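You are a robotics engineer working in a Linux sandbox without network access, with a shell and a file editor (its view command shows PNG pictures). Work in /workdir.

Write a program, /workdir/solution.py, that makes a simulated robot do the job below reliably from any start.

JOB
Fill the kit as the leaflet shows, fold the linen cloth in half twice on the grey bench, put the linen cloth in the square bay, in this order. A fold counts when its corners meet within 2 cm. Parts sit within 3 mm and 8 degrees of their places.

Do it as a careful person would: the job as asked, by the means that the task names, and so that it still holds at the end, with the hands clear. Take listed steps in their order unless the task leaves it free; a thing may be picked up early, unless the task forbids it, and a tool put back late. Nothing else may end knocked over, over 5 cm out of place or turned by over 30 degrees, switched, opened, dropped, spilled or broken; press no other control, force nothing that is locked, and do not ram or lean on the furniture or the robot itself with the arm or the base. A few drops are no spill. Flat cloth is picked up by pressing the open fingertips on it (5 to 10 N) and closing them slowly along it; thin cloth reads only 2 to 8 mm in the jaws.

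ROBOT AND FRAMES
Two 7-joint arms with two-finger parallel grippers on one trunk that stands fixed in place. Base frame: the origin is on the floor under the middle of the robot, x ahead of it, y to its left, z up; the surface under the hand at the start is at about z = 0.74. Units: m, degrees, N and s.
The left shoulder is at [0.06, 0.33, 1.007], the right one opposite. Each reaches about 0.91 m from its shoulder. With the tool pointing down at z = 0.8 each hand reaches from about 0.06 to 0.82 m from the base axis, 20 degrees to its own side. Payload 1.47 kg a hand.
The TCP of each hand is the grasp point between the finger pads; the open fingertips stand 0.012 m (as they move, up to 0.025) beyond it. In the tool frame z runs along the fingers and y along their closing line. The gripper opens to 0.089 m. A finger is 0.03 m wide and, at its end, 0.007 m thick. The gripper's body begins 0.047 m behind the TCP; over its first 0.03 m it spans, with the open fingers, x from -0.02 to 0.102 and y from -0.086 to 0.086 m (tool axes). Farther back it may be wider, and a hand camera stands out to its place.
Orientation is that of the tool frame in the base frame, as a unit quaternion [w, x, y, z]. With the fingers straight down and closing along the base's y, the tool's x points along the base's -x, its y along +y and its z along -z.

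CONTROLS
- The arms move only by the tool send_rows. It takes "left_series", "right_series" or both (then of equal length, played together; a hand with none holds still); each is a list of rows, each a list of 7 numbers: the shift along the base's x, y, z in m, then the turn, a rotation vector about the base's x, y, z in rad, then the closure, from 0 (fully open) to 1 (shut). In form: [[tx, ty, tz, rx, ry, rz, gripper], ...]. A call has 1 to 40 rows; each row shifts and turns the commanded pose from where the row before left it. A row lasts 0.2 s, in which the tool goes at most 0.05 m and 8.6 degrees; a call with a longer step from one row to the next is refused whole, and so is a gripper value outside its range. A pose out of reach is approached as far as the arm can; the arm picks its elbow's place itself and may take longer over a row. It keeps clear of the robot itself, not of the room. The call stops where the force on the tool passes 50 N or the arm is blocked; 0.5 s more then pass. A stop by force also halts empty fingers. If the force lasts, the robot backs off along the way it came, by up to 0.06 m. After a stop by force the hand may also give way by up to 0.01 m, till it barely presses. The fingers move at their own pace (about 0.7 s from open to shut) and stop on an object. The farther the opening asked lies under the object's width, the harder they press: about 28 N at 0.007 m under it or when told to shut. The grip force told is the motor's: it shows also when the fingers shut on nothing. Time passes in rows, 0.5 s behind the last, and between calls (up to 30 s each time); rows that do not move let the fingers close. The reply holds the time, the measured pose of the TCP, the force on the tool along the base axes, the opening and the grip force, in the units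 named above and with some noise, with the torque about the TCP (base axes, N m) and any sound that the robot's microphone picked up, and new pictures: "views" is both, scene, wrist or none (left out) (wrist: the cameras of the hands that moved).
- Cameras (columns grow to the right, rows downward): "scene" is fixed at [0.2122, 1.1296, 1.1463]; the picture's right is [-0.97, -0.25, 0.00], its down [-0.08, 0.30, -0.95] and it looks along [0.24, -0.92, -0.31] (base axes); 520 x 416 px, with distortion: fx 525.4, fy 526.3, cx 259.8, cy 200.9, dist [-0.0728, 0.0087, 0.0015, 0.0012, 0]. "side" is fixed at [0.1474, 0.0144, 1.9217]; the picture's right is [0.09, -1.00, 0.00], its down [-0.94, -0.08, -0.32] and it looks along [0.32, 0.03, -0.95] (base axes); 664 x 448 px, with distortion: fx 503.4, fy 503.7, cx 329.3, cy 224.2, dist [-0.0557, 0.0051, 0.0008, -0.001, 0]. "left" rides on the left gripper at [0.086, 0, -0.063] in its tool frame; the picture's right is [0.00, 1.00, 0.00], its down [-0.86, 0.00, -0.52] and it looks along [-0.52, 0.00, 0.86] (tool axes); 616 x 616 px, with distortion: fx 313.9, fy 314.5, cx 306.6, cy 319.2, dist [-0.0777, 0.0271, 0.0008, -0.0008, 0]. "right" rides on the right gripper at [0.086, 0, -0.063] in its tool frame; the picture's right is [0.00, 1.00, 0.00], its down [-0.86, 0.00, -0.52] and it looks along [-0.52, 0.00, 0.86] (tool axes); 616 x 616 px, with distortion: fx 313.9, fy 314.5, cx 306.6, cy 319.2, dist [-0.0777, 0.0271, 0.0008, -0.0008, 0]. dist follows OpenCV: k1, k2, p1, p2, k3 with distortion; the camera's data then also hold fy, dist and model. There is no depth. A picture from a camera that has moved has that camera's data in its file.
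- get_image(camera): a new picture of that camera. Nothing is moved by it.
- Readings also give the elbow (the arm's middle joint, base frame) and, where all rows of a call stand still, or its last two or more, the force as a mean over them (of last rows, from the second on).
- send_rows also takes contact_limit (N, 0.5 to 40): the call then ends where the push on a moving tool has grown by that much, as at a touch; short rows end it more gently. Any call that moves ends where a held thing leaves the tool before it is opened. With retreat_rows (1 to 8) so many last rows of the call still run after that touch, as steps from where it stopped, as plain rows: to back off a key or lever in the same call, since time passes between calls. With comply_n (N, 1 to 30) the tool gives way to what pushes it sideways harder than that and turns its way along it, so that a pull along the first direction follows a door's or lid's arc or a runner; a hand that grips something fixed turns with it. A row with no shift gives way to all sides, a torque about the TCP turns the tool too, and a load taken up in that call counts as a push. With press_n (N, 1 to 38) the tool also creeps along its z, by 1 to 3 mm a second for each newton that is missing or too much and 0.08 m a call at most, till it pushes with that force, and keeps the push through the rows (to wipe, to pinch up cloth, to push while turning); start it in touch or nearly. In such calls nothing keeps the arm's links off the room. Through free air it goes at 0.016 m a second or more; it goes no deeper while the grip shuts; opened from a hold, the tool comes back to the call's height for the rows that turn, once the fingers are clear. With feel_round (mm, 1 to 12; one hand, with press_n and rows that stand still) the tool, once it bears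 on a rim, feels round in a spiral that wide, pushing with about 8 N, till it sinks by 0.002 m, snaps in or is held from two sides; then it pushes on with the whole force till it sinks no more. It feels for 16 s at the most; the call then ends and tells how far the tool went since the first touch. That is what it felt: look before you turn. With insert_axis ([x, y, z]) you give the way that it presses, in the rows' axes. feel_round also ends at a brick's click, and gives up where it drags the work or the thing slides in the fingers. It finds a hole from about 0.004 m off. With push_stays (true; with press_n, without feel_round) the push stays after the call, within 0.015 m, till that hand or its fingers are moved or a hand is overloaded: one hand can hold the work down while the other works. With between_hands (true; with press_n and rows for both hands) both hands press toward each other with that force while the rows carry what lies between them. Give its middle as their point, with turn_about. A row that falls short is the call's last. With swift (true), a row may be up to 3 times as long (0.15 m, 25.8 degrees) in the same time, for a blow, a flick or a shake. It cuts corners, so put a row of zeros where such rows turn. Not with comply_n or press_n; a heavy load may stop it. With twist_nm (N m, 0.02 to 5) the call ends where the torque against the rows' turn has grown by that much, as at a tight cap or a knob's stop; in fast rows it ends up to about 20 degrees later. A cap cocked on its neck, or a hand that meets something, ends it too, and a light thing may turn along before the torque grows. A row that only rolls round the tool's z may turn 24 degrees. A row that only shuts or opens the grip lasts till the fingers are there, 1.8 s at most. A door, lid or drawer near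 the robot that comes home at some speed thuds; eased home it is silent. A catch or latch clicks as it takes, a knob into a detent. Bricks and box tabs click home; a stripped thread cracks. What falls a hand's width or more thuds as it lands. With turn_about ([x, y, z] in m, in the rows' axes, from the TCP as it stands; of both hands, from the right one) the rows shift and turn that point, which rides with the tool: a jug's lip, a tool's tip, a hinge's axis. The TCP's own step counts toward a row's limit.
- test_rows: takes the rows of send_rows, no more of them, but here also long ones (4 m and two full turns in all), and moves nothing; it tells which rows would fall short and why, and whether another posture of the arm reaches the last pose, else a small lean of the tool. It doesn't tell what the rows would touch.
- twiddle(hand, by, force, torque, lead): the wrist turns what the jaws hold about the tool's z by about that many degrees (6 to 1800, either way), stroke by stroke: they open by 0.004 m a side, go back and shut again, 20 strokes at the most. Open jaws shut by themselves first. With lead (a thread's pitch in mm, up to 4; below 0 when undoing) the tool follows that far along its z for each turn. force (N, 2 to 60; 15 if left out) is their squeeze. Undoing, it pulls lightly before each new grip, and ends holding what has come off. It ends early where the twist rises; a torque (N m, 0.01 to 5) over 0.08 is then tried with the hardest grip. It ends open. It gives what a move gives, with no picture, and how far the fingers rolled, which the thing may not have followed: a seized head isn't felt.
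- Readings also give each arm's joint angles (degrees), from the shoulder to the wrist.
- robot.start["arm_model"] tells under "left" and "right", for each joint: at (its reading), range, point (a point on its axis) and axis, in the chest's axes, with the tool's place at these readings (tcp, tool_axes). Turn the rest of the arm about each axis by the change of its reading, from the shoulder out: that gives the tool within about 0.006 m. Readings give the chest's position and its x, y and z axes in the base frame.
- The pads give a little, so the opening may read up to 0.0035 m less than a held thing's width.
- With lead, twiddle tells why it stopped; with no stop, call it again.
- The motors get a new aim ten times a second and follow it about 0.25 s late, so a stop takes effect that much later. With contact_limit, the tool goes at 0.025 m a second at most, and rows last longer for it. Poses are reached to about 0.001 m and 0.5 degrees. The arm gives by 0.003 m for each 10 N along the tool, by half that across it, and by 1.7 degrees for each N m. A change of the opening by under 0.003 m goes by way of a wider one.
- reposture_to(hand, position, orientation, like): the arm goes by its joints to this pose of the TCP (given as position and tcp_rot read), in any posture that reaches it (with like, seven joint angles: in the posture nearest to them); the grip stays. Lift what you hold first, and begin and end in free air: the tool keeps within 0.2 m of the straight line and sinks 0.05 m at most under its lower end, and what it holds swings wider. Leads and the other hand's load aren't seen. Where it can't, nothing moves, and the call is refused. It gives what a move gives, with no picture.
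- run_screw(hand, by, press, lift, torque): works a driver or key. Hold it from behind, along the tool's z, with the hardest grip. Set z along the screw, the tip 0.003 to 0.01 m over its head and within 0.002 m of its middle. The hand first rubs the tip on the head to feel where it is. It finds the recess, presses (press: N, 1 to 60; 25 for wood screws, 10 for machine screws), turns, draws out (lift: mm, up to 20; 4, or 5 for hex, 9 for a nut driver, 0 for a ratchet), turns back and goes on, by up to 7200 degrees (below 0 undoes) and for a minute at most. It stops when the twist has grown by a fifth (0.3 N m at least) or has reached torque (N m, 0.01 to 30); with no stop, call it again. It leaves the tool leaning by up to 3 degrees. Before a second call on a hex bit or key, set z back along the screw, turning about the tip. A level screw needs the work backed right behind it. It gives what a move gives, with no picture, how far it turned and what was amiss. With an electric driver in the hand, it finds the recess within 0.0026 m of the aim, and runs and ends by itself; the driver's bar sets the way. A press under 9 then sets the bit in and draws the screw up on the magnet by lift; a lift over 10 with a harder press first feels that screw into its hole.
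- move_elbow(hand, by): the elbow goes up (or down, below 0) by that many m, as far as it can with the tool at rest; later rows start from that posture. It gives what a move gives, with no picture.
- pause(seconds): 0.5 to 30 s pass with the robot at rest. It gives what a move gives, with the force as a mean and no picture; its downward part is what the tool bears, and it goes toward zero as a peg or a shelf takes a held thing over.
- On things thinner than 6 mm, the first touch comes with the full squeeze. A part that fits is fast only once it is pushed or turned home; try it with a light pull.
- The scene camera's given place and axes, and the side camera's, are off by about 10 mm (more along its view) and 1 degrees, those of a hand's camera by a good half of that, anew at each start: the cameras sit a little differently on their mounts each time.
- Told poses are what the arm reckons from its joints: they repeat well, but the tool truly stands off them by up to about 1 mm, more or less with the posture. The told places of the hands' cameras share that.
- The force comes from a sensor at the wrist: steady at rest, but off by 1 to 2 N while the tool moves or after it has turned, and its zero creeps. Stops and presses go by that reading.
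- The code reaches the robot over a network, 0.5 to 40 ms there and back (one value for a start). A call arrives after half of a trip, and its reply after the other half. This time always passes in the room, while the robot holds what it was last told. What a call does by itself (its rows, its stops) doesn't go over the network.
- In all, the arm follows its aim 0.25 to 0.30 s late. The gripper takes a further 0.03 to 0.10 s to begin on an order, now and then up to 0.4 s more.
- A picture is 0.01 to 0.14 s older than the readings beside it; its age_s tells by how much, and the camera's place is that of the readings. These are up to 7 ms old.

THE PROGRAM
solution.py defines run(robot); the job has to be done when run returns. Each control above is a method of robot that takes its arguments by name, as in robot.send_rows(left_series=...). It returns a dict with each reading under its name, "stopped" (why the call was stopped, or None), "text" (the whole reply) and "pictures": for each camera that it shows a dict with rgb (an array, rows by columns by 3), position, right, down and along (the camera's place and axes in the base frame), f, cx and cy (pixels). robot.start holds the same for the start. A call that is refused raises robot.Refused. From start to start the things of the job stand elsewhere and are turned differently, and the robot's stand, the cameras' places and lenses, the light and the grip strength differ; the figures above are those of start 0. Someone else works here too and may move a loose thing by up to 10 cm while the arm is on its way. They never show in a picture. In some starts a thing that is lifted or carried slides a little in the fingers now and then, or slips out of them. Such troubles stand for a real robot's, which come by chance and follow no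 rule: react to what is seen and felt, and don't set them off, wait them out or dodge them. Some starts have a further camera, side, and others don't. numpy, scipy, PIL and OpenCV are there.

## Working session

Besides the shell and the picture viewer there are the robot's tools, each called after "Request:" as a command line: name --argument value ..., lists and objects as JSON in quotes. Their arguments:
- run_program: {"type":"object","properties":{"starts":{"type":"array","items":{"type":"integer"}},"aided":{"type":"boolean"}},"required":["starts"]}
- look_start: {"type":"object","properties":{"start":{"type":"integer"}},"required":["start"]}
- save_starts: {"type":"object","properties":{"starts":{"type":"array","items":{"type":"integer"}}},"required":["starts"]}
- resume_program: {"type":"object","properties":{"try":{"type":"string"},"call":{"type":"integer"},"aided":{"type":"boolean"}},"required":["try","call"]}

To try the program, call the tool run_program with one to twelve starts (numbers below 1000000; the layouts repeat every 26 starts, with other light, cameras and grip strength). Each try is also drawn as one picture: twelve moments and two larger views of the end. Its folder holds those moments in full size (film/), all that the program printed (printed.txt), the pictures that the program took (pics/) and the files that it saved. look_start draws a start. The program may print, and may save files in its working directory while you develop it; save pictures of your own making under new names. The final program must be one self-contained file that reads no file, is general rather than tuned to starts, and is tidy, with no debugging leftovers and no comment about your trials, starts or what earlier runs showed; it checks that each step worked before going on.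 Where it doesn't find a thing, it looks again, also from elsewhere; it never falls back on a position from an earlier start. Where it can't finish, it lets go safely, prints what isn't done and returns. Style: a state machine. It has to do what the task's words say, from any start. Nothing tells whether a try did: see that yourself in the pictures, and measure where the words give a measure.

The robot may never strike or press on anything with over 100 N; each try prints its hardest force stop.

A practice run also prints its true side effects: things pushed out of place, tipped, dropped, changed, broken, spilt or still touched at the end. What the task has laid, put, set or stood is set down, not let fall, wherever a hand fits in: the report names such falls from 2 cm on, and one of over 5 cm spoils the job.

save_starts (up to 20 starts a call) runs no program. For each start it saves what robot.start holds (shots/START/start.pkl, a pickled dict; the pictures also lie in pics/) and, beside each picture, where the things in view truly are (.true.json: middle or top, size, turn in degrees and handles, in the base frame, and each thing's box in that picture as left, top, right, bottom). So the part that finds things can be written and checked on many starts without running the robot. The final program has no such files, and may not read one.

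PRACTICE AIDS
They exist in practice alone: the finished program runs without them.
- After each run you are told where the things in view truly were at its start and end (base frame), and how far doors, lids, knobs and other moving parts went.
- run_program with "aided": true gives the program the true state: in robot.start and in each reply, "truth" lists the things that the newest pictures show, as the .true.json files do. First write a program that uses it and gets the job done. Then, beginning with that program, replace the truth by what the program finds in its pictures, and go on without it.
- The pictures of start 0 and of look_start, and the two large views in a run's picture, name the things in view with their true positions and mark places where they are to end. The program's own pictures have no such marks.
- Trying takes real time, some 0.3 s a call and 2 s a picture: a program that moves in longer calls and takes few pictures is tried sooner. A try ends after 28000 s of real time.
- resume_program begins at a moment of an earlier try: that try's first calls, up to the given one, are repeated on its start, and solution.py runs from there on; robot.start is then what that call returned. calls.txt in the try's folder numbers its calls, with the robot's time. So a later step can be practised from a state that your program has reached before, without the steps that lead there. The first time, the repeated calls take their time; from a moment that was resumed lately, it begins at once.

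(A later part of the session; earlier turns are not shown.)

Request:
run_program --starts '[57,69,42,64,27,46,65,31,66,38,72,43]' --aided true

```text
start 57: the program ran to its end; ended at 293 s after 142 calls; force stops 0; side effects: none; picture: runs/120_start57/film.png
truly, at the start (base frame, m): green gel jar middle [0.34, 0.569, 0.766], turned -100.0 degrees; blue gel jar middle [0.301, 0.469, 0.761], turned -118.0 degrees; pink gel jar middle [0.331, 0.402, 0.766], turned 57.0 degrees; purple gel jar middle [0.556, 0.465, 0.766], turned -104.0 degrees; beige gel jar middle [0.448, 0.637, 0.754], turned 119.0 degrees; ring mould middle [0.378, 0.632, 0.751], turned -176.0 degrees; mixing beaker middle [0.408, 0.515, 0.772], turned 124.0 degrees; gloss bottle middle [0.415, 0.438, 0.791], turned 23.0 degrees; yellow tint bottle middle [0.629, 0.548, 0.787], turned 125.0 degrees; red tint bottle middle [0.5, 0.454, 0.787], turned 28.0 degrees; small resin bottle middle [0.587, 0.398, 0.799], turned 164.0 degrees; linen cloth middle [0.475, -0.222, 0.756], its own corners [[0.547, -0.303, 0.741], [0.5, -0.211, 0.74], [0.399, -0.146, 0.741], [0.361, -0.242, 0.741]], 27% lying open; grey bench top [0.685, 0.305, 0.74], turned -90.0 degrees; square bay top [0.462, 0.094, 0.757], turned -90.0 degrees; class kit middle [0.462, 0.177, 0.762], turned -90.0 degrees; kit board middle [0.58, 0.275, 0.75], turned -90.0 degrees
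truly, at the end (base frame, m): green gel jar middle [0.34, 0.569, 0.766], turned -100.0 degrees; blue gel jar middle [0.301, 0.469, 0.761], turned -118.0 degrees; pink gel jar middle [0.331, 0.402, 0.766], turned 57.0 degrees; purple gel jar middle [0.556, 0.465, 0.766], turned -104.0 degrees; beige gel jar middle [0.448, 0.637, 0.754], turned 119.0 degrees; ring mould middle [0.378, 0.632, 0.751], turned -176.0 degrees; mixing beaker middle [0.408, 0.515, 0.772], turned 124.0 degrees; gloss bottle middle [0.415, 0.438, 0.791], turned 23.0 degrees; yellow tint bottle middle [0.629, 0.548, 0.787], turned 125.0 degrees; red tint bottle middle [0.5, 0.454, 0.787], turned 28.0 degrees; small resin bottle middle [0.587, 0.398, 0.799], turned 164.0 degrees; linen cloth middle [0.535, -0.204, 0.744], its own corners [[0.703, -0.147, 0.76], [0.435, -0.163, 0.74], [0.371, -0.262, 0.741], [0.518, -0.137, 0.748]], 45% lying open; grey bench top [0.685, 0.305, 0.74], turned -90.0 degrees; square bay top [0.462, 0.094, 0.757], turned -90.0 degrees; class kit middle [0.462, 0.177, 0.762], turned -90.0 degrees; kit board middle [0.58, 0.275, 0.75], turned -90.0 degrees

start 69: the program ran to its end; ended at 355 s after 185 calls; force stops 0; side effects: none; picture: runs/120_start69/film.png
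truly, at the start (base frame, m): green gel jar middle [0.443, 0.581, 0.754], turned -90.0 degrees; blue gel jar middle [0.551, 0.427, 0.766], turned -108.0 degrees; pink gel jar middle [0.429, 0.441, 0.766], turned 88.0 degrees; purple gel jar middle [0.668, 0.34, 0.766], turned 169.0 degrees; beige gel jar middle [0.761, 0.518, 0.766], turned 49.0 degrees; ring mould middle [0.432, 0.502, 0.763], turned 59.0 degrees; mixing beaker middle [0.572, 0.555, 0.757], turned -178.0 degrees; gloss bottle middle [0.553, 0.352, 0.791], turned -72.0 degrees; yellow tint bottle middle [0.501, 0.554, 0.775], turned -23.0 degrees; red tint bottle middle [0.715, 0.399, 0.787], turned 1.0 degrees; small resin bottle middle [0.599, 0.348, 0.799], turned 15.0 degrees; linen cloth middle [0.546, -0.233, 0.757], its own corners [[0.595, -0.332, 0.741], [0.562, -0.252, 0.741], [0.511, -0.146, 0.741], [0.434, -0.201, 0.741]], 25% lying open; grey bench top [0.785, 0.255, 0.74], turned -90.0 degrees; square bay top [0.562, 0.044, 0.757], turned -90.0 degrees; class kit middle [0.562, 0.127, 0.762], turned -90.0 degrees; kit board middle [0.68, 0.225, 0.75], turned -90.0 degrees
truly, at the end (base frame, m): green gel jar middle [0.443, 0.581, 0.754], turned -90.0 degrees; blue gel jar middle [0.551, 0.427, 0.766], turned -108.0 degrees; pink gel jar middle [0.429, 0.441, 0.766], turned 88.0 degrees; purple gel jar middle [0.668, 0.34, 0.766], turned 169.0 degrees; beige gel jar middle [0.761, 0.518, 0.766], turned 49.0 degrees; ring mould middle [0.432, 0.502, 0.763], turned 59.0 degrees; mixing beaker middle [0.572, 0.555, 0.757], turned -178.0 degrees; gloss bottle middle [0.553, 0.352, 0.791], turned -72.0 degrees; yellow tint bottle middle [0.501, 0.554, 0.775], turned -23.0 degrees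; red tint bottle middle [0.715, 0.399, 0.787], turned 1.0 degrees; small resin bottle middle [0.599, 0.348, 0.799], turned 15.0 degrees; linen cloth middle [0.519, -0.239, 0.743], its own corners [[0.464, -0.312, 0.742], [0.468, -0.31, 0.743], [0.464, -0.315, 0.744], [0.45, -0.303, 0.751]], 27% lying open; grey bench top [0.785, 0.255, 0.74], turned -90.0 degrees; square bay top [0.562, 0.044, 0.757], turned -90.0 degrees; class kit middle [0.562, 0.127, 0.762], turned -90.0 degrees

start 42: the program ran to its end; ended at 417 s after 231 calls; force stops 0; side effects: none; picture: runs/120_start42/film.png
truly, at the start (base frame, m): green gel jar middle [0.469, 0.197, 0.766], turned 109.0 degrees; blue gel jar middle [0.383, 0.194, 0.766], turned 14.0 degrees; pink gel jar middle [0.558, 0.346, 0.766], turned -44.0 degrees; purple gel jar middle [0.569, 0.44, 0.754], turned 25.0 degrees; beige gel jar middle [0.504, 0.41, 0.754], turned -114.0 degrees; ring mould middle [0.494, 0.332, 0.763], turned -169.0 degrees; mixing beaker middle [0.643, 0.242, 0.772], turned 82.0 degrees; gloss bottle middle [0.392, 0.272, 0.791], turned -9.0 degrees; yellow tint bottle middle [0.623, 0.289, 0.787], turned -13.0 degrees; red tint bottle middle [0.573, 0.269, 0.787], turned -105.0 degrees; small resin bottle middle [0.714, 0.332, 0.799], turned -164.0 degrees; linen cloth middle [0.582, -0.378, 0.753], its own corners [[0.59, -0.484, 0.741], [0.589, -0.393, 0.74], [0.534, -0.285, 0.741], [0.501, -0.31, 0.741]], 24% lying open; grey bench top [0.735, 0.105, 0.74], turned -90.0 degrees; square bay top [0.512, -0.106, 0.757], turned -90.0 degrees; class kit middle [0.512, -0.023, 0.762], turned -90.0 degrees; kit board middle [0.63, 0.075, 0.75], turned -90.0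 degrees
truly, at the end (base frame, m): green gel jar middle [0.469, 0.197, 0.766], turned 109.0 degrees; blue gel jar middle [0.383, 0.194, 0.766], turned 14.0 degrees; pink gel jar middle [0.558, 0.346, 0.766], turned -43.0 degrees; purple gel jar middle [0.569, 0.44, 0.754], turned 25.0 degrees; beige gel jar middle [0.504, 0.41, 0.754], turned -114.0 degrees; ring mould middle [0.494, 0.332, 0.763], turned -169.0 degrees; mixing beaker middle [0.643, 0.242, 0.772], turned 82.0 degrees; gloss bottle middle [0.392, 0.272, 0.791], turned -9.0 degrees; yellow tint bottle middle [0.623, 0.289, 0.787], turned -13.0 degrees; red tint bottle middle [0.573, 0.269, 0.787], turned -104.0 degrees; small resin bottle middle [0.714, 0.332, 0.799], turned -164.0 degrees; linen cloth middle [0.515, -0.132, 0.761], its own corners [[0.452, -0.194, 0.758], [0.455, -0.193, 0.759], [0.449, -0.194, 0.759], [0.453, -0.194, 0.77]], 25% lying open; grey bench top [0.735, 0.105, 0.74], turned -90.0 degrees; square bay top [0.512, -0.106, 0.757], turned -90.0 degrees; class kit middle [0.512, -0.023, 0.762], turned -90.0 degrees; kit board middle [0.63, 0.075, 0.75], turned -90.0 degrees

start 64: the program ran to its end; ended at 387 s after 206 calls; force stops 0; side effects: none; picture: runs/120_start64/film.png
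truly, at the start (base frame, m): green gel jar middle [0.352, 0.586, 0.754], turned -76.0 degrees; blue gel jar middle [0.418, 0.545, 0.754], turned -21.0 degrees; pink gel jar middle [0.565, 0.361, 0.766], turned -106.0 degrees; purple gel jar middle [0.513, 0.475, 0.766], turned -46.0 degrees; beige gel jar middle [0.3, 0.512, 0.76], turned 10.0 degrees; ring mould middle [0.469, 0.345, 0.763], turned -86.0 degrees; mixing beaker middle [0.421, 0.436, 0.772], turned 59.0 degrees; gloss bottle middle [0.35, 0.359, 0.791], turned 64.0 degrees; yellow tint bottle middle [0.612, 0.478, 0.787], turned 55.0 degrees; red tint bottle middle [0.639, 0.57, 0.751], turned 175.0 degrees; small resin bottle middle [0.537, 0.574, 0.787], turned 170.0 degrees; linen cloth middle [0.513, -0.274, 0.754], its own corners [[0.564, -0.354, 0.741], [0.525, -0.271, 0.74], [0.44, -0.201, 0.743], [0.397, -0.287, 0.741]], 27% lying open; grey bench top [0.685, 0.255, 0.74], turned -90.0 degrees; square bay top [0.462, 0.044, 0.757], turned -90.0 degrees; class kit middle [0.462, 0.127, 0.762], turned -90.0 degrees; kit board middle [0.58, 0.225, 0.75], turned -90.0 degrees
truly, at the end (base frame, m): green gel jar middle [0.352, 0.586, 0.754], turned -76.0 degrees; blue gel jar middle [0.418, 0.545, 0.754], turned -21.0 degrees; pink gel jar middle [0.565, 0.361, 0.766], turned -106.0 degrees; purple gel jar middle [0.513, 0.475, 0.766], turned -46.0 degrees; beige gel jar middle [0.3, 0.512, 0.76], turned 10.0 degrees; ring mould middle [0.469, 0.345, 0.763], turned -86.0 degrees; mixing beaker middle [0.421, 0.436, 0.772], turned 59.0 degrees; gloss bottle middle [0.35, 0.359, 0.791], turned 64.0 degrees; yellow tint bottle middle [0.612, 0.478, 0.787], turned 55.0 degrees; red tint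 bottle middle [0.639, 0.57, 0.751], turned 175.0 degrees; small resin bottle middle [0.537, 0.574, 0.787], turned 170.0 degrees; linen cloth middle [0.463, 0.018, 0.762], its own corners [[0.398, -0.044, 0.758], [0.401, -0.041, 0.759], [0.398, -0.044, 0.759], [0.401, -0.044, 0.769]], 23% lying open; grey bench top [0.685, 0.255, 0.74], turned -90.0 degrees; square bay top [0.462, 0.044, 0.757], turned -90.0 degrees; class kit middle [0.462, 0.127, 0.762], turned -90.0 degrees; kit board middle [0.58, 0.225, 0.75], turned -90.0 degrees

start 27: the program ran to its end; ended at 387 s after 206 calls; force stops 0; side effects: none; picture: runs/120_start27/film.png
truly, at the start (base frame, m): green gel jar middle [0.372, 0.578, 0.754], turned -56.0 degrees; blue gel jar middle [0.473, 0.486, 0.766], turned 29.0 degrees; pink gel jar middle [0.558, 0.46, 0.766], turned 113.0 degrees; purple gel jar middle [0.487, 0.593, 0.754], turned -105.0 degrees; beige gel jar middle [0.428, 0.582, 0.754], turned 170.0 degrees; ring mould middle [0.603, 0.355, 0.763], turned -153.0 degrees; mixing beaker middle [0.516, 0.394, 0.772], turned -8.0 degrees; gloss bottle middle [0.424, 0.376, 0.791], turned 116.0 degrees; yellow tint bottle middle [0.297, 0.356, 0.775], turned 19.0 degrees; red tint bottle middle [0.612, 0.558, 0.751], turned -180.0 degrees; small resin bottle middle [0.668, 0.463, 0.799], turned 97.0 degrees; linen cloth middle [0.47, -0.246, 0.757], its own corners [[0.534, -0.334, 0.741], [0.493, -0.249, 0.741], [0.43, -0.173, 0.741], [0.359, -0.285, 0.741]], 26% lying open; grey bench top [0.685, 0.255, 0.74], turned -90.0 degrees; square bay top [0.462, 0.044, 0.757], turned -90.0 degrees; class kit middle [0.462, 0.127, 0.762], turned -90.0 degrees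; kit board middle [0.58, 0.225, 0.75], turned -90.0 degrees
truly, at the end (base frame, m): green gel jar middle [0.372, 0.578, 0.754], turned -56.0 degrees; blue gel jar middle [0.473, 0.486, 0.766], turned 29.0 degrees; pink gel jar middle [0.558, 0.46, 0.766], turned 113.0 degrees; purple gel jar middle [0.487, 0.593, 0.754], turned -105.0 degrees; beige gel jar middle [0.428, 0.582, 0.754], turned 170.0 degrees; ring mould middle [0.603, 0.355, 0.763], turned -152.0 degrees; mixing beaker middle [0.516, 0.394, 0.772], turned -8.0 degrees; gloss bottle middle [0.424, 0.376, 0.791], turned 116.0 degrees; yellow tint bottle middle [0.297, 0.356, 0.775], turned 19.0 degrees; red tint bottle middle [0.612, 0.558, 0.751], turned -180.0 degrees; small resin bottle middle [0.668, 0.463, 0.799], turned 97.0 degrees; linen cloth middle [0.463, 0.019, 0.761], its own corners [[0.401, -0.044, 0.758], [0.405, -0.043, 0.759], [0.398, -0.044, 0.76], [0.401, -0.044, 0.769]], 24% lying open; grey bench top [0.685, 0.255, 0.74], turned -90.0 degrees; square bay top [0.462, 0.044, 0.757], turned -90.0 degrees; class kit middle [0.462, 0.127, 0.762], turned -90.0 degrees; kit board middle [0.58, 0.225, 0.75], turned -90.0 degrees

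start 46: the program ran to its end; ended at 451 s after 246 calls; force stops 0; side effects: none; picture: runs/120_start46/film.png
truly, at the start (base frame, m): green gel jar middle [0.672, 0.328, 0.766], turned -170.0 degrees; blue gel jar middle [0.75, 0.467, 0.766], turned 136.0 degrees; pink gel jar middle [0.525, 0.335, 0.766], turned -100.0 degrees; purple gel jar middle [0.399, 0.236, 0.76], turned -97.0 degrees; beige gel jar middle [0.662, 0.504, 0.754], turned -92.0 degrees; ring mould middle [0.519, 0.455, 0.763], turned 24.0 degrees; mixing beaker middle [0.54, 0.516, 0.76], turned 86.0 degrees; gloss bottle middle [0.605, 0.498, 0.779], turned -94.0 degrees; yellow tint bottle middle [0.422, 0.393, 0.787], turned 66.0 degrees; red tint bottle middle [0.555, 0.393, 0.787], turned 137.0 degrees; small resin bottle middle [0.616, 0.298, 0.799], turned 125.0 degrees; linen cloth middle [0.539, -0.259, 0.757], its own corners [[0.555, -0.372, 0.741], [0.56, -0.27, 0.741], [0.524, -0.175, 0.741], [0.424, -0.219, 0.741]], 27% lying open; grey bench top [0.785, 0.205, 0.74], turned -90.0 degrees; square bay top [0.562, -0.006, 0.757], turned -90.0 degrees; class kit middle [0.562, 0.077, 0.762], turned -90.0 degrees; kit board middle [0.68, 0.175, 0.75], turned -90.0 degrees
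truly, at the end (base frame, m): green gel jar middle [0.672, 0.328, 0.766], turned -170.0 degrees; blue gel jar middle [0.75, 0.467, 0.766], turned 137.0 degrees; pink gel jar middle [0.525, 0.335, 0.766], turned -100.0 degrees; purple gel jar middle [0.399, 0.236, 0.76], turned -97.0 degrees; beige gel jar middle [0.662, 0.504, 0.754], turned -92.0 degrees; ring mould middle [0.519, 0.455, 0.763], turned 24.0 degrees; mixing beaker middle [0.54, 0.516, 0.76], turned 86.0 degrees; gloss bottle middle [0.605, 0.498, 0.779], turned -94.0 degrees; yellow tint bottle middle [0.422, 0.393, 0.787], turned 67.0 degrees; red tint bottle middle [0.555, 0.393, 0.787], turned 137.0 degrees; small resin bottle middle [0.616, 0.298, 0.799], turned 125.0 degrees; linen cloth middle [0.558, -0.03, 0.76], its own corners [[0.492, -0.095, 0.758], [0.496, -0.092, 0.759], [0.496, -0.094, 0.768], [0.497, -0.094, 0.769]], 25% lying open; grey bench top [0.785, 0.205, 0.74], turned -90.0 degrees; square bay top [0.562, -0.006, 0.757], turned -90.0 degrees; class kit middle [0.562, 0.077, 0.762], turned -90.0 degrees; kit board middle [0.68, 0.175, 0.75], turned -90.0 degrees

start 65: the program ran to its end; ended at 401 s after 214 calls; force stops 0; side effects: none; picture: runs/120_start65/film.png
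truly, at the start (base frame, m): green gel jar middle [0.377, 0.491, 0.766], turned 99.0 degrees; blue gel jar middle [0.403, 0.395, 0.766], turned -74.0 degrees; pink gel jar middle [0.655, 0.421, 0.766], turned 144.0 degrees; purple gel jar middle [0.451, 0.529, 0.766], turned -169.0 degrees; beige gel jar middle [0.587, 0.594, 0.754], turned 71.0 degrees; ring mould middle [0.476, 0.405, 0.763], turned -90.0 degrees; mixing beaker middle [0.492, 0.609, 0.76], turned 0.0 degrees; gloss bottle middle [0.528, 0.446, 0.791], turned -163.0 degrees; yellow tint bottle middle [0.508, 0.55, 0.787], turned -113.0 degrees; red tint bottle middle [0.655, 0.531, 0.787], turned -177.0 degrees; small resin bottle middle [0.721, 0.568, 0.799], turned 125.0 degrees; linen cloth middle [0.491, -0.214, 0.755], its own corners [[0.57, -0.287, 0.741], [0.511, -0.222, 0.741], [0.418, -0.149, 0.741], [0.383, -0.253, 0.741]], 27% lying open; grey bench top [0.735, 0.305, 0.74], turned -90.0 degrees; square bay top [0.512, 0.094, 0.757], turned -90.0 degrees; class kit middle [0.512, 0.177, 0.762], turned -90.0 degrees
truly, at the end (base frame, m): green gel jar middle [0.377, 0.491, 0.766], turned 99.0 degrees; blue gel jar middle [0.403, 0.395, 0.766], turned -74.0 degrees; pink gel jar middle [0.655, 0.421, 0.766], turned 144.0 degrees; purple gel jar middle [0.451, 0.529, 0.766], turned -169.0 degrees; beige gel jar middle [0.587, 0.594, 0.754], turned 71.0 degrees; ring mould middle [0.476, 0.405, 0.763], turned -90.0 degrees; mixing beaker middle [0.492, 0.609, 0.76], turned 0.0 degrees; gloss bottle middle [0.528, 0.446, 0.791], turned -163.0 degrees; yellow tint bottle middle [0.508, 0.55, 0.787], turned -113.0 degrees; red tint bottle middle [0.655, 0.531, 0.787], turned -177.0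 degrees; small resin bottle middle [0.721, 0.568, 0.799], turned 125.0 degrees; linen cloth middle [0.511, 0.068, 0.762], its own corners [[0.451, 0.006, 0.758], [0.45, 0.009, 0.759], [0.445, 0.006, 0.766], [0.448, 0.006, 0.769]], 22% lying open; grey bench top [0.735, 0.305, 0.74], turned -90.0 degrees; square bay top [0.512, 0.094, 0.757], turned -90.0 degrees; class kit middle [0.512, 0.177, 0.762], turned -90.0 degrees; kit board middle [0.63, 0.275, 0.75], turned -90.0 degrees

start 31: the program ran to its end; ended at 419 s after 213 calls; force stops 0; side effects: none; picture: runs/120_start31/film.png
truly, at the start (base frame, m): green gel jar middle [0.34, 0.569, 0.766], turned -100.0 degrees; blue gel jar middle [0.301, 0.469, 0.761], turned -118.0 degrees; pink gel jar middle [0.331, 0.402, 0.766], turned 57.0 degrees; purple gel jar middle [0.556, 0.465, 0.766], turned -104.0 degrees; beige gel jar middle [0.448, 0.637, 0.754], turned 119.0 degrees; ring mould middle [0.378, 0.632, 0.751], turned -176.0 degrees; mixing beaker middle [0.408, 0.515, 0.772], turned 124.0 degrees; gloss bottle middle [0.415, 0.438, 0.791], turned 23.0 degrees; yellow tint bottle middle [0.629, 0.548, 0.787], turned 125.0 degrees; red tint bottle middle [0.5, 0.454, 0.787], turned 28.0 degrees; small resin bottle middle [0.587, 0.398, 0.799], turned 164.0 degrees; linen cloth middle [0.475, -0.222, 0.756], its own corners [[0.547, -0.303, 0.741], [0.5, -0.211, 0.74], [0.399, -0.146, 0.741], [0.361, -0.242, 0.741]], 27% lying open; grey bench top [0.685, 0.305, 0.74], turned -90.0 degrees; square bay top [0.462, 0.094, 0.757], turned -90.0 degrees; class kit middle [0.462, 0.177, 0.762], turned -90.0 degrees; kit board middle [0.58, 0.275, 0.75], turned -90.0 degrees
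truly, at the end (base frame, m): green gel jar middle [0.34, 0.569, 0.766], turned -100.0 degrees; blue gel jar middle [0.301, 0.469, 0.761], turned -118.0 degrees; pink gel jar middle [0.331, 0.402, 0.766], turned 57.0 degrees; purple gel jar middle [0.556, 0.465, 0.766], turned -104.0 degrees; beige gel jar middle [0.448, 0.637, 0.754], turned 119.0 degrees; ring mould middle [0.378, 0.632, 0.751], turned -176.0 degrees; mixing beaker middle [0.408, 0.515, 0.772], turned 124.0 degrees; gloss bottle middle [0.415, 0.438, 0.791], turned 23.0 degrees; yellow tint bottle middle [0.629, 0.548, 0.787], turned 126.0 degrees; red tint bottle middle [0.5, 0.454, 0.787], turned 28.0 degrees; small resin bottle middle [0.587, 0.398, 0.799], turned 164.0 degrees; linen cloth middle [0.46, 0.068, 0.762], its own corners [[0.393, 0.006, 0.764], [0.393, 0.007, 0.758], [0.401, 0.006, 0.771], [0.397, 0.006, 0.764]], 23% lying open; grey bench top [0.685, 0.305, 0.74], turned -90.0 degrees; square bay top [0.462, 0.094, 0.757], turned -90.0 degrees; class kit middle [0.462, 0.177, 0.762], turned -90.0 degrees; kit board middle [0.58, 0.275, 0.75], turned -90.0 degrees

start 66: the program ran to its end; ended at 387 s after 215 calls; force stops 0; side effects: none; picture: runs/120_start66/film.png
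truly, at the start (base frame, m): green gel jar middle [0.531, 0.543, 0.754], turned -54.0 degrees; blue gel jar middle [0.389, 0.517, 0.754], turned 92.0 degrees; pink gel jar middle [0.334, 0.497, 0.754], turned 137.0 degrees; purple gel jar middle [0.462, 0.513, 0.754], turned 108.0 degrees; beige gel jar middle [0.363, 0.364, 0.766], turned 149.0 degrees; ring mould middle [0.426, 0.305, 0.763], turned -90.0 degrees; mixing beaker middle [0.582, 0.513, 0.757], turned -175.0 degrees; gloss bottle middle [0.614, 0.402, 0.791], turned 150.0 degrees; yellow tint bottle middle [0.574, 0.328, 0.787], turned 153.0 degrees; red tint bottle middle [0.41, 0.432, 0.787], turned 145.0 degrees; small resin bottle middle [0.333, 0.308, 0.799], turned 41.0 degrees; linen cloth middle [0.489, -0.232, 0.756], its own corners [[0.504, -0.355, 0.741], [0.498, -0.263, 0.741], [0.471, -0.141, 0.741], [0.373, -0.204, 0.741]], 28% lying open; grey bench top [0.685, 0.205, 0.74], turned -90.0 degrees; square bay top [0.462, -0.006, 0.757], turned -90.0 degrees; class kit middle [0.462, 0.077, 0.762], turned -90.0 degrees; kit board middle [0.58, 0.175, 0.75], turned -90.0 degrees
truly, at the end (base frame, m): green gel jar middle [0.531, 0.543, 0.754], turned -54.0 degrees; blue gel jar middle [0.389, 0.517, 0.754], turned 92.0 degrees; pink gel jar middle [0.334, 0.497, 0.754], turned 137.0 degrees; purple gel jar middle [0.462, 0.513, 0.754], turned 108.0 degrees; beige gel jar middle [0.363, 0.364, 0.766], turned 149.0 degrees; ring mould middle [0.426, 0.305, 0.763], turned -90.0 degrees; mixing beaker middle [0.582, 0.513, 0.757], turned -175.0 degrees; gloss bottle middle [0.614, 0.402, 0.791], turned 150.0 degrees; yellow tint bottle middle [0.574, 0.328, 0.787], turned 153.0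 degrees; red tint bottle middle [0.41, 0.432, 0.787], turned 145.0 degrees; small resin bottle middle [0.333, 0.308, 0.799], turned 41.0 degrees; linen cloth middle [0.462, -0.026, 0.762], its own corners [[0.403, -0.094, 0.758], [0.406, -0.093, 0.759], [0.404, -0.094, 0.759], [0.405, -0.094, 0.77]], 24% lying open; grey bench top [0.685, 0.205, 0.74], turned -90.0 degrees; square bay top [0.462, -0.006, 0.757], turned -90.0 degrees; class kit middle [0.462, 0.077, 0.762], turned -90.0 degrees; kit board middle [0.58, 0.175, 0.75], turned -90.0 degrees

start 38: the program ran to its end; ended at 389 s after 206 calls; force stops 0; side effects: none; picture: runs/120_start38/film.png
truly, at the start (base frame, m): green gel jar middle [0.352, 0.586, 0.754], turned -76.0 degrees; blue gel jar middle [0.418, 0.545, 0.754], turned -21.0 degrees; pink gel jar middle [0.565, 0.361, 0.766], turned -106.0 degrees; purple gel jar middle [0.513, 0.475, 0.766], turned -46.0 degrees; beige gel jar middle [0.3, 0.512, 0.76], turned 10.0 degrees; ring mould middle [0.469, 0.345, 0.763], turned -86.0 degrees; mixing beaker middle [0.421, 0.436, 0.772], turned 59.0 degrees; gloss bottle middle [0.35, 0.359, 0.791], turned 64.0 degrees; yellow tint bottle middle [0.612, 0.478, 0.787], turned 55.0 degrees; red tint bottle middle [0.639, 0.57, 0.751], turned 175.0 degrees; small resin bottle middle [0.537, 0.574, 0.787], turned 170.0 degrees; linen cloth middle [0.513, -0.274, 0.754], its own corners [[0.564, -0.354, 0.741], [0.525, -0.271, 0.74], [0.44, -0.201, 0.743], [0.397, -0.287, 0.741]], 27% lying open; grey bench top [0.685, 0.255, 0.74], turned -90.0 degrees; square bay top [0.462, 0.044, 0.757], turned -90.0 degrees; class kit middle [0.462, 0.127, 0.762], turned -90.0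 degrees; folded green t-shirt middle [0.449, 0.907, 0.771], turned -89.0 degrees
truly, at the end (base frame, m): green gel jar middle [0.352, 0.586, 0.754], turned -76.0 degrees; blue gel jar middle [0.418, 0.545, 0.754], turned -21.0 degrees; pink gel jar middle [0.565, 0.361, 0.766], turned -106.0 degrees; purple gel jar middle [0.513, 0.475, 0.766], turned -46.0 degrees; beige gel jar middle [0.3, 0.512, 0.76], turned 10.0 degrees; ring mould middle [0.469, 0.345, 0.763], turned -86.0 degrees; mixing beaker middle [0.421, 0.436, 0.772], turned 59.0 degrees; gloss bottle middle [0.35, 0.359, 0.791], turned 64.0 degrees; yellow tint bottle middle [0.612, 0.478, 0.787], turned 55.0 degrees; red tint bottle middle [0.639, 0.57, 0.751], turned 175.0 degrees; small resin bottle middle [0.537, 0.574, 0.787], turned 170.0 degrees; linen cloth middle [0.462, 0.021, 0.761], its own corners [[0.399, -0.044, 0.758], [0.403, -0.044, 0.759], [0.4, -0.044, 0.76], [0.398, -0.034, 0.776]], 24% lying open; grey bench top [0.685, 0.255, 0.74], turned -90.0 degrees; square bay top [0.462, 0.045, 0.757], turned -90.0 degrees; class kit middle [0.462, 0.128, 0.762], turned -90.0 degrees; kit board middle [0.58, 0.225, 0.75], turned -90.0 degrees

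start 72: the program ran to its end; ended at 481 s after 271 calls; force stops 0; side effects: none; picture: runs/120_start72/film.png
truly, at the start (base frame, m): green gel jar middle [0.672, 0.328, 0.766], turned -170.0 degrees; blue gel jar middle [0.75, 0.467, 0.766], turned 137.0 degrees; pink gel jar middle [0.525, 0.335, 0.766], turned -100.0 degrees; purple gel jar middle [0.399, 0.236, 0.76], turned -97.0 degrees; beige gel jar middle [0.662, 0.504, 0.754], turned -92.0 degrees; ring mould middle [0.519, 0.455, 0.763], turned 24.0 degrees; mixing beaker middle [0.54, 0.516, 0.76], turned 86.0 degrees; gloss bottle middle [0.605, 0.498, 0.779], turned -93.0 degrees; yellow tint bottle middle [0.422, 0.393, 0.787], turned 67.0 degrees; red tint bottle middle [0.555, 0.393, 0.787], turned 137.0 degrees; small resin bottle middle [0.616, 0.298, 0.799], turned 125.0 degrees; linen cloth middle [0.539, -0.259, 0.757], its own corners [[0.555, -0.372, 0.741], [0.56, -0.269, 0.741], [0.524, -0.175, 0.741], [0.425, -0.219, 0.741]], 27% lying open; grey bench top [0.785, 0.205, 0.74], turned -90.0 degrees; square bay top [0.562, -0.006, 0.757], turned -90.0 degrees; class kit middle [0.562, 0.077, 0.762], turned -90.0 degrees
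truly, at the end (base frame, m): green gel jar middle [0.535, 0.114, 0.774], turned 167.0 degrees; blue gel jar middle [0.589, 0.114, 0.774], turned 106.0 degrees; pink gel jar middle [0.534, 0.222, 0.774], turned -144.0 degrees; purple gel jar middle [0.589, 0.222, 0.774], turned 53.0 degrees; beige gel jar middle [0.535, 0.169, 0.774], turned -148.0 degrees; ring mould middle [0.481, 0.115, 0.771], turned -36.0 degrees; mixing beaker middle [0.481, 0.221, 0.78], turned 57.0 degrees; gloss bottle middle [0.589, 0.168, 0.799], turned -108.0 degrees; yellow tint bottle middle [0.643, 0.115, 0.795], turned 36.0 degrees; red tint bottle middle [0.643, 0.222, 0.795], turned 62.0 degrees; small resin bottle middle [0.643, 0.168, 0.807], turned 80.0 degrees; linen cloth middle [0.539, -0.259, 0.757], its own corners [[0.555, -0.372, 0.741], [0.56, -0.269, 0.741], [0.524, -0.175, 0.741], [0.425, -0.219, 0.741]], 27% lying open; grey bench top [0.785, 0.205, 0.74], turned -90.0 degrees; square bay top [0.562, -0.006, 0.757], turned -90.0 degrees; class kit middle [0.562, 0.077, 0.762], turned -90.0 degrees; kit board middle [0.68, 0.175, 0.75], turned -90.0 degrees

start 43: the program ran to its end; ended at 452 s after 257 calls; force stops 0; side effects: none; picture: runs/120_start43/film.png
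truly, at the start (base frame, m): green gel jar middle [0.443, 0.581, 0.754], turned -90.0 degrees; blue gel jar middle [0.551, 0.427, 0.766], turned -108.0 degrees; pink gel jar middle [0.429, 0.441, 0.766], turned 88.0 degrees; purple gel jar middle [0.668, 0.34, 0.766], turned 169.0 degrees; beige gel jar middle [0.761, 0.518, 0.766], turned 49.0 degrees; ring mould middle [0.432, 0.502, 0.763], turned 59.0 degrees; mixing beaker middle [0.572, 0.555, 0.757], turned -178.0 degrees; gloss bottle middle [0.553, 0.352, 0.791], turned -72.0 degrees; yellow tint bottle middle [0.501, 0.554, 0.775], turned -23.0 degrees; red tint bottle middle [0.715, 0.399, 0.787], turned 1.0 degrees; small resin bottle middle [0.599, 0.348, 0.799], turned 15.0 degrees; linen cloth middle [0.546, -0.232, 0.757], its own corners [[0.595, -0.332, 0.741], [0.562, -0.252, 0.741], [0.511, -0.146, 0.741], [0.434, -0.201, 0.741]], 25% lying open; grey bench top [0.785, 0.255, 0.74], turned -90.0 degrees; square bay top [0.562, 0.044, 0.757], turned -90.0 degrees; class kit middle [0.562, 0.127, 0.762], turned -90.0 degrees; kit board middle [0.68, 0.225, 0.75], turned -90.0 degrees
truly, at the end (base frame, m): green gel jar middle [0.535, 0.163, 0.774], turned -138.0 degrees; blue gel jar middle [0.588, 0.164, 0.774], turned -153.0 degrees; pink gel jar middle [0.534, 0.272, 0.774], turned -14.0 degrees; purple gel jar middle [0.588, 0.271, 0.774], turned 64.0 degrees; beige gel jar middle [0.534, 0.218, 0.774], turned -10.0 degrees; ring mould middle [0.48, 0.163, 0.771], turned 14.0 degrees; mixing beaker middle [0.572, 0.555, 0.757], turned -178.0 degrees; gloss bottle middle [0.588, 0.217, 0.799], turned -72.0 degrees; yellow tint bottle middle [0.643, 0.164, 0.795], turned -67.0 degrees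; red tint bottle middle [0.642, 0.272, 0.795], turned -102.0 degrees; small resin bottle middle [0.642, 0.217, 0.807], turned -30.0 degrees; linen cloth middle [0.546, -0.232, 0.757], its own corners [[0.595, -0.332, 0.741], [0.562, -0.252, 0.741], [0.511, -0.146, 0.741], [0.434, -0.201, 0.741]], 25% lying open; square bay top [0.562, 0.044, 0.757], turned -90.0 degrees; green t-shirt middle [0.809, 0.691, 0.775], its own corners (two of the hem, then the upper outer ends) [[0.729, 0.696, 0.742], [0.806, 0.715, 0.742], [0.826, 0.592, 0.741], [0.749, 0.763, 0.743]], the middle of its top edge [0.902, 0.639, 0.742], 18% lying open; folded green t-shirt middle [0.549, 0.907, 0.771], turned -89.0 degrees; folded green t-shirt middle [0.558, 0.912, 0.75], turned -91.0 degrees
```

```bash
cd /workdir; W=170 ./st 120 | grep -v -e '^   c[0-9]' -e '   try' -e '   span' | awk '/^==/{s=$2} s!~/43|72/' | grep -v -e '^[0-9]* \(stow\|fold\|smooth\)[a-z_]*$' | head -170
```

```text
== 120_start27
VARIANT 27 (72, 0)
  a0.24 215x137 f0.60
39 open_cloth
  a0.96 278x271 f0.93 gap 16 at 131,-469 1230 skew -17 true -20 z 0,0,0,13
118 square_cloth
  a0.99 276x275 f0.95 gap 16 at 159,-209 1230 skew 1 true -1 z 0,0,0,13
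  a0.44 144x247 f0.90 STRIP 01 al -2 bk 3 23 al 0 bk 1 z 0,1,40,38
   bite 2.0 at -37,-170 dir -86 len 252
  a0.26 142x145 f0.94 PACKET S13 b 0,-2,2,-1 s 0,-3,3,1 z 1,2,3,14
  a0.27 139x147 f0.95 PACKET S12 b 0,-2,3,0 s -1,-3,3,2 z 0,1,3,12
   grip 4.4 F6 S11 b -2,-3,3,2 s 0,-3,4,0 z 0,1,2,11 at -88,-345 top 42
   in 4.0 F1 S15 b 6,-3,-2,-3 s -2,-2,5,1 z 1,1,2,12 at -57,-66 top 46
   free 72.0 F0 S13 b 5,-2,-1,-1 s -1,-2,4,0 z 1,1,2,13 at -59,-68 top 27
   slid14 3.2 F0 S13 b 3,-2,0,-1 s 0,-3,4,0 z 1,1,2,13 at -63,-84 top 14
   slid7 3.2 F-0 S14 b 0,-1,0,0 s 1,-4,4,-1 z 0,1,3,14 at -62,-87 top 15
   slid7 3.2 F0 S11 b 0,-1,0,0 s 0,-4,3,0 z 0,1,2,11 at -61,-87 top 14
  bay True 174,138 -95,-95 79,43 FINAL S11 b 0,-1,0,0 s 0,-4,3,0 z 1,2,3,12 at -61,-87
END 387 elbow-wall 175
== 120_start31
VARIANT 31 (55, 18)
  a0.26 207x151 f0.60
38 open_cloth
  a0.79 259x274 f0.81
124 open_cloth
  a1.00 276x277 f0.96 gap 14 at 152,-224 0321 skew 5 true 3 z 9,12,12,0
  a0.43 140x241 f0.93 STRIP 01 al -5 bk -3 23 al 13 bk -3 z 12,0,43,49
   bite 2.0 at -22,-170 dir -89 len 251
  a0.26 140x141 f0.98 PACKET S23 b -2,-7,6,2 s 0,3,-4,1 z 10,0,17,8
  a0.27 140x142 f0.97 PACKET S18 b -2,-8,7,2 s 1,1,-2,0 z 5,0,10,4
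   grip 5.0 F6 S17 b -2,-7,6,2 s 1,3,-3,0 z 4,0,10,5 at -83,-345 top 30
   in 5.0 F0 S13 b 0,-2,3,1 s 2,2,-3,-1 z 6,0,11,6 at -68,-76 top 33
   free 55.4 F0 S13 b -1,-2,3,0 s 2,2,-4,-1 z 6,0,11,6 at -67,-81 top 27
   slid0 4.3 F-0 S15 b -1,-3,4,-1 s 3,3,-4,-1 z 6,0,11,6 at -68,-77 top 23
   slid6 4.3 F0 S15 b -2,-3,4,-1 s 3,3,-4,-1 z 6,0,11,6 at -68,-83 top 24
   slid8 4.3 F0 S15 b 0,-1,0,0 s 3,3,-5,-1 z 6,0,13,6 at -66,-87 top 22
  bay True 160,137 -85,-95 75,42 FINAL S15 b 0,-1,0,0 s 3,3,-5,-1 z 7,1,14,7 at -66,-87
END 419 elbow-wall 132
== 120_start38
VARIANT 38 (55, 0)
  a0.26 181x151 f0.69
37 open_cloth
  a1.00 273x278 f0.96 gap 12 at 161,-220 1230 skew -11 true -15 z 2,0,3,23
125 square_cloth
  a0.99 276x275 f0.95 gap 10 at 167,-214 1230 skew 1 true -1 z 2,0,2,17
  a0.43 141x238 f0.94 STRIP 01 al -1 bk 2 23 al 1 bk 0 z 5,6,36,31
   bite 2.0 at -23,-170 dir -89 len 248
  a0.26 140x142 f0.96 PACKET S19 b -2,-3,8,-2 s 0,-1,2,-1 z 1,2,1,17
  a0.26 140x142 f0.96 PACKET S11 b -2,-4,6,0 s 0,-2,1,1 z 0,1,0,9
   grip 9.9 F6 S17 b -1,-3,8,-4 s 0,-2,2,1 z 0,1,0,12 at -86,-345 top 30
   in 9.6 F0 S22 b 6,2,5,-13 s 0,-3,0,2 z 0,1,2,11 at -64,-74 top 33
   free 54.8 F0 S20 b 5,2,5,-13 s 0,-3,0,3 z 0,1,2,9 at -64,-71 top 21
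   slid14 5.0 F0 S21 b 5,2,5,-12 s 0,-3,0,4 z 0,1,2,9 at -63,-84 top 19
   slid7 5.0 F0 S17 b 3,2,3,-9 s 0,-3,0,3 z 0,1,2,11 at -63,-86 top 19
   slid7 5.0 F0 S21 b 2,2,2,-8 s 1,-3,0,2 z 0,1,2,18 at -62,-87 top 18
  bay True 158,126 -80,-95 78,31 FINAL S21 b 2,2,2,-8 s 1,-3,0,2 z 1,2,3,19 at -62,-87
END 389 elbow-wall 174
== 120_start42
VARIANT 42 (72, 18)
  a0.22 121x202 f0.67
38 open_cloth
  a0.96 274x274 f0.93 gap 20 at 116,-225 1230 skew -11 true -14 z 0,0,0,12
123 flatten_cloth
  ! 144.2 ['stopped in row 4 (right hand): the held thing left the tool; the commanded pose is now the measured one']
  a0.98 272x276 f0.95 gap 7 at 134,-491 1230 skew -11 true -14 z 0,0,0,8
158 square_cloth
  a0.99 278x278 f0.94 gap 6 at -140,-506 1230 skew 6 true 3 z 0,0,0,9
  a0.44 146x247 f0.89 STRIP 01 al -2 bk 3 23 al -7 bk 1 z 0,1,45,38
   bite 2.0 at -36,-170 dir -85 len 253
  a0.26 140x144 f0.95 PACKET S15 b -1,-2,3,1 s -1,-3,4,0 z 0,1,1,15
  a0.26 140x145 f0.95 PACKET S12 b -1,-2,3,1 s 0,-3,3,1 z 0,1,1,12
   grip 4.3 F6 S12 b -2,-3,3,1 s 0,-3,4,0 z 0,1,2,12 at -84,-345 top 41
   in 4.3 F1 S12 b -1,-3,1,2 s 0,-3,3,-1 z 0,1,2,12 at -63,-79 top 44
   free 72.9 F0 S12 b 0,-3,1,2 s 1,-3,3,-1 z 0,1,2,12 at -61,-84 top 35
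   slid0 4.3 F1 S13 b -2,-3,2,2 s -1,-3,4,-1 z 0,1,2,12 at -61,-86 top 14
   slid6 4.3 F1 S13 b 0,-1,0,0 s 0,-2,3,-1 z 0,0,1,13 at -60,-88 top 13
   slid8 4.3 F0 S12 b 0,-1,0,0 s 0,-3,3,-1 z 0,1,1,12 at -60,-88 top 15
  bay True 162,127 -92,-95 70,32 FINAL S12 b 0,-1,0,0 s 0,-3,3,-1 z 1,2,2,13 at -60,-88
END 417 elbow-wall 308
== 120_start46
VARIANT 46 (72, 0)
SIGHT_RIGHT: the kit does not show
  a0.25 118x210 f0.74
52 open_cloth
  a1.01 279x278 f0.95 gap 22 at 132,-221 1230 skew -5 true -8 z 0,0,0,14
147 flatten_cloth
  a1.03 277x280 f0.96 gap 9 at -95,-536 1230 skew -3 true -9 z 0,0,0,8
181 square_cloth
  a1.02 277x282 f0.95 gap 8 at -95,-535 1230 skew 6 true 0 z 0,0,0,8
  a0.43 143x236 f0.93 STRIP 01 al -4 bk 3 23 al 0 bk 0 z 0,1,32,31
   bite 2.1 at -26,-170 dir -89 len 247
  a0.26 141x141 f0.95 PACKET S18 b -2,-6,5,3 s 5,2,-4,-3 z 0,1,14,15
  a0.26 141x141 f0.96 PACKET S14 b -2,-6,5,3 s 3,0,-2,-1 z 1,1,9,11
   grip 6.9 F7 S14 b -3,-6,4,4 s 3,0,-2,-2 z 0,1,10,11 at -83,-336 top 41
   in 6.3 F1 S12 b 1,-4,1,2 s 2,0,-1,-1 z 1,1,10,11 at -66,-63 top 44
   free 72.0 F1 S12 b 1,-4,1,2 s 3,1,-1,-1 z 1,1,10,11 at -64,-67 top 26
   slid14 3.6 F1 S13 b 1,-4,1,2 s 3,0,-1,-2 z 1,1,11,12 at -68,-85 top 13
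   slid7 3.6 F1 S13 b 1,-2,1,1 s 3,0,-1,-1 z 0,1,11,12 at -67,-87 top 13
   slid7 3.6 F1 S12 b 1,-2,0,0 s 3,-1,-1,-2 z 0,1,10,11 at -66,-87 top 15
  bay True 164,129 -95,-95 69,34 FINAL S12 b 1,-2,0,0 s 3,-1,-1,-2 z 1,2,11,12 at -66,-87
END 451 elbow-wall 218
== 120_start57
VARIANT 57 (72, 18)
  a0.26 208x151 f0.61
38 open_cloth
  ! 75.0 ['stopped in row 13 (right hand): the held thing left the tool; the commanded pose is now the measured one']
OPEN_CLOTH: stopped in row 13 (right hand): the held thing left the tool; the commanded pose is now the measured one
75 recover_cloth
  a0.27 127x199 f0.77
108 open_cloth
  ! 152.0 ['stopped in row 18 (left hand): the held thing left the tool; the commanded pose is now the measured one']
OPEN_CLOTH: stopped in row 18 (left hand): the held thing left the tool; the commanded pose is now the measured one
152 recover_cloth
  a0.21 146x151 f0.71
190 open_cloth
  a0.22 146x155 f0.72
216 open_cloth
  a0.22 130x164 f0.74
243 open_cloth
243 drape_cloth
  a0.45 349x139 f0.68
293 open_cloth
END 293 elbow-wall 136
== 120_start64
VARIANT 64 (72, 0)
  a0.26 181x151 f0.68
37 open_cloth
  a1.01 277x275 f0.97 gap 12 at 135,-222 1230 skew -11 true -13 z 3,0,2,14
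119 square_cloth
  a0.98 270x278 f0.95 gap 19 at 147,-214 1230 skew 3 true 2 z 3,0,2,14
  a0.43 145x235 f0.91 STRIP 01 al -1 bk 2 23 al -1 bk 1 z 5,6,39,32
   bite 1.9 at -30,-170 dir -89 len 246
  a0.26 140x142 f0.96 PACKET S16 b -1,-2,3,0 s 1,-1,2,-3 z 0,1,1,15
  a0.26 140x142 f0.96 PACKET S12 b -1,-3,4,1 s 1,-2,1,-1 z 0,1,1,12
   grip 6.1 F7 S13 b -2,-4,3,2 s 1,-1,1,-2 z 0,1,1,12 at -93,-336 top 41
   in 5.1 F0 S12 b 1,-3,1,1 s 1,-1,1,-2 z 0,1,1,12 at -64,-63 top 44
   free 72.0 F0 S13 b 1,-3,2,2 s 2,0,2,-2 z 0,1,2,12 at -62,-66 top 27
   slid14 4.8 F0 S13 b 0,-4,2,3 s 2,-1,1,-3 z 0,1,1,12 at -64,-82 top 23
   slid7 4.8 F0 S12 b 0,-3,2,2 s 2,-1,2,-2 z 0,1,1,11 at -63,-87 top 20
   slid7 4.8 F0 S11 b 1,-2,1,1 s 2,-2,2,-2 z 0,1,1,11 at -62,-88 top 20
  bay True 154,125 -76,-94 78,31 FINAL S11 b 1,-2,1,1 s 2,-2,2,-2 z 1,2,2,12 at -62,-88
END 387 elbow-wall 171
== 120_start65
VARIANT 65 (55, 18)
  a0.26 212x144 f0.63
48 open_cloth
  a0.99 271x276 f0.96 gap 12 at 150,-229 1230 skew -5 true -1 z 0,0,0,12
138 square_cloth
  a0.99 273x275 f0.96 gap 14 at 156,-223 1230 skew 5 true 9 z 0,0,0,12
  a0.44 143x242 f0.92 STRIP 01 al -2 bk 3 23 al 1 bk 0 z 1,5,41,40
   bite 2.0 at -32,-170 dir -87 len 251
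  a0.27 140x143 f0.97 PACKET S13 b -3,-3,5,2 s 0,-2,2,1 z 0,1,8,12
  a0.27 142x143 f0.96 PACKET S13 b -3,-4,4,3 s -1,-3,2,1 z 0,1,4,10
   grip 9.6 F6 S12 b -4,-4,5,3 s 0,-2,3,0 z 0,1,5,10 at -86,-344 top 30
   in 4.3 F1 S12 b 1,-4,2,2 s -2,-1,3,0 z 0,1,7,11 at -62,-76 top 32
   free 55.1 F-0 S12 b 1,-4,1,2 s -3,-1,4,-1 z 0,1,7,11 at -62,-80 top 28
   slid0 3.6 F-0 S12 b -1,-5,2,3 s -3,-2,4,0 z 0,2,7,11 at -64,-84 top 23
   slid6 3.6 F-1 S11 b 0,-3,1,1 s -3,-2,4,1 z 0,1,8,11 at -63,-87 top 23
   slid8 3.6 F-1 S11 b 1,-2,1,1 s -3,-2,4,1 z 0,1,8,11 at -62,-88 top 23
  bay True 171,137 -94,-95 77,42 FINAL S11 b 1,-2,1,1 s -3,-2,4,1 z 1,2,9,12 at -62,-88
END 401 elbow-wall 139
== 120_start66
VARIANT 66 (55, 0)
  a0.27 129x225 f0.67
47 open_cloth
  a1.00 276x279 f0.94 gap 13 at 156,-229 1230 skew -12 true -12 z 0,0,0,14
123 square_cloth
  a0.99 273x274 f0.97 gap 18 at 167,-221 1230 skew 1 true 0 z 0,0,0,15
  a0.43 144x241 f0.92 STRIP 01 al -1 bk 4 23 al -2 bk 1 z 0,1,38,35
   bite 2.0 at -26,-170 dir -88 len 250
```

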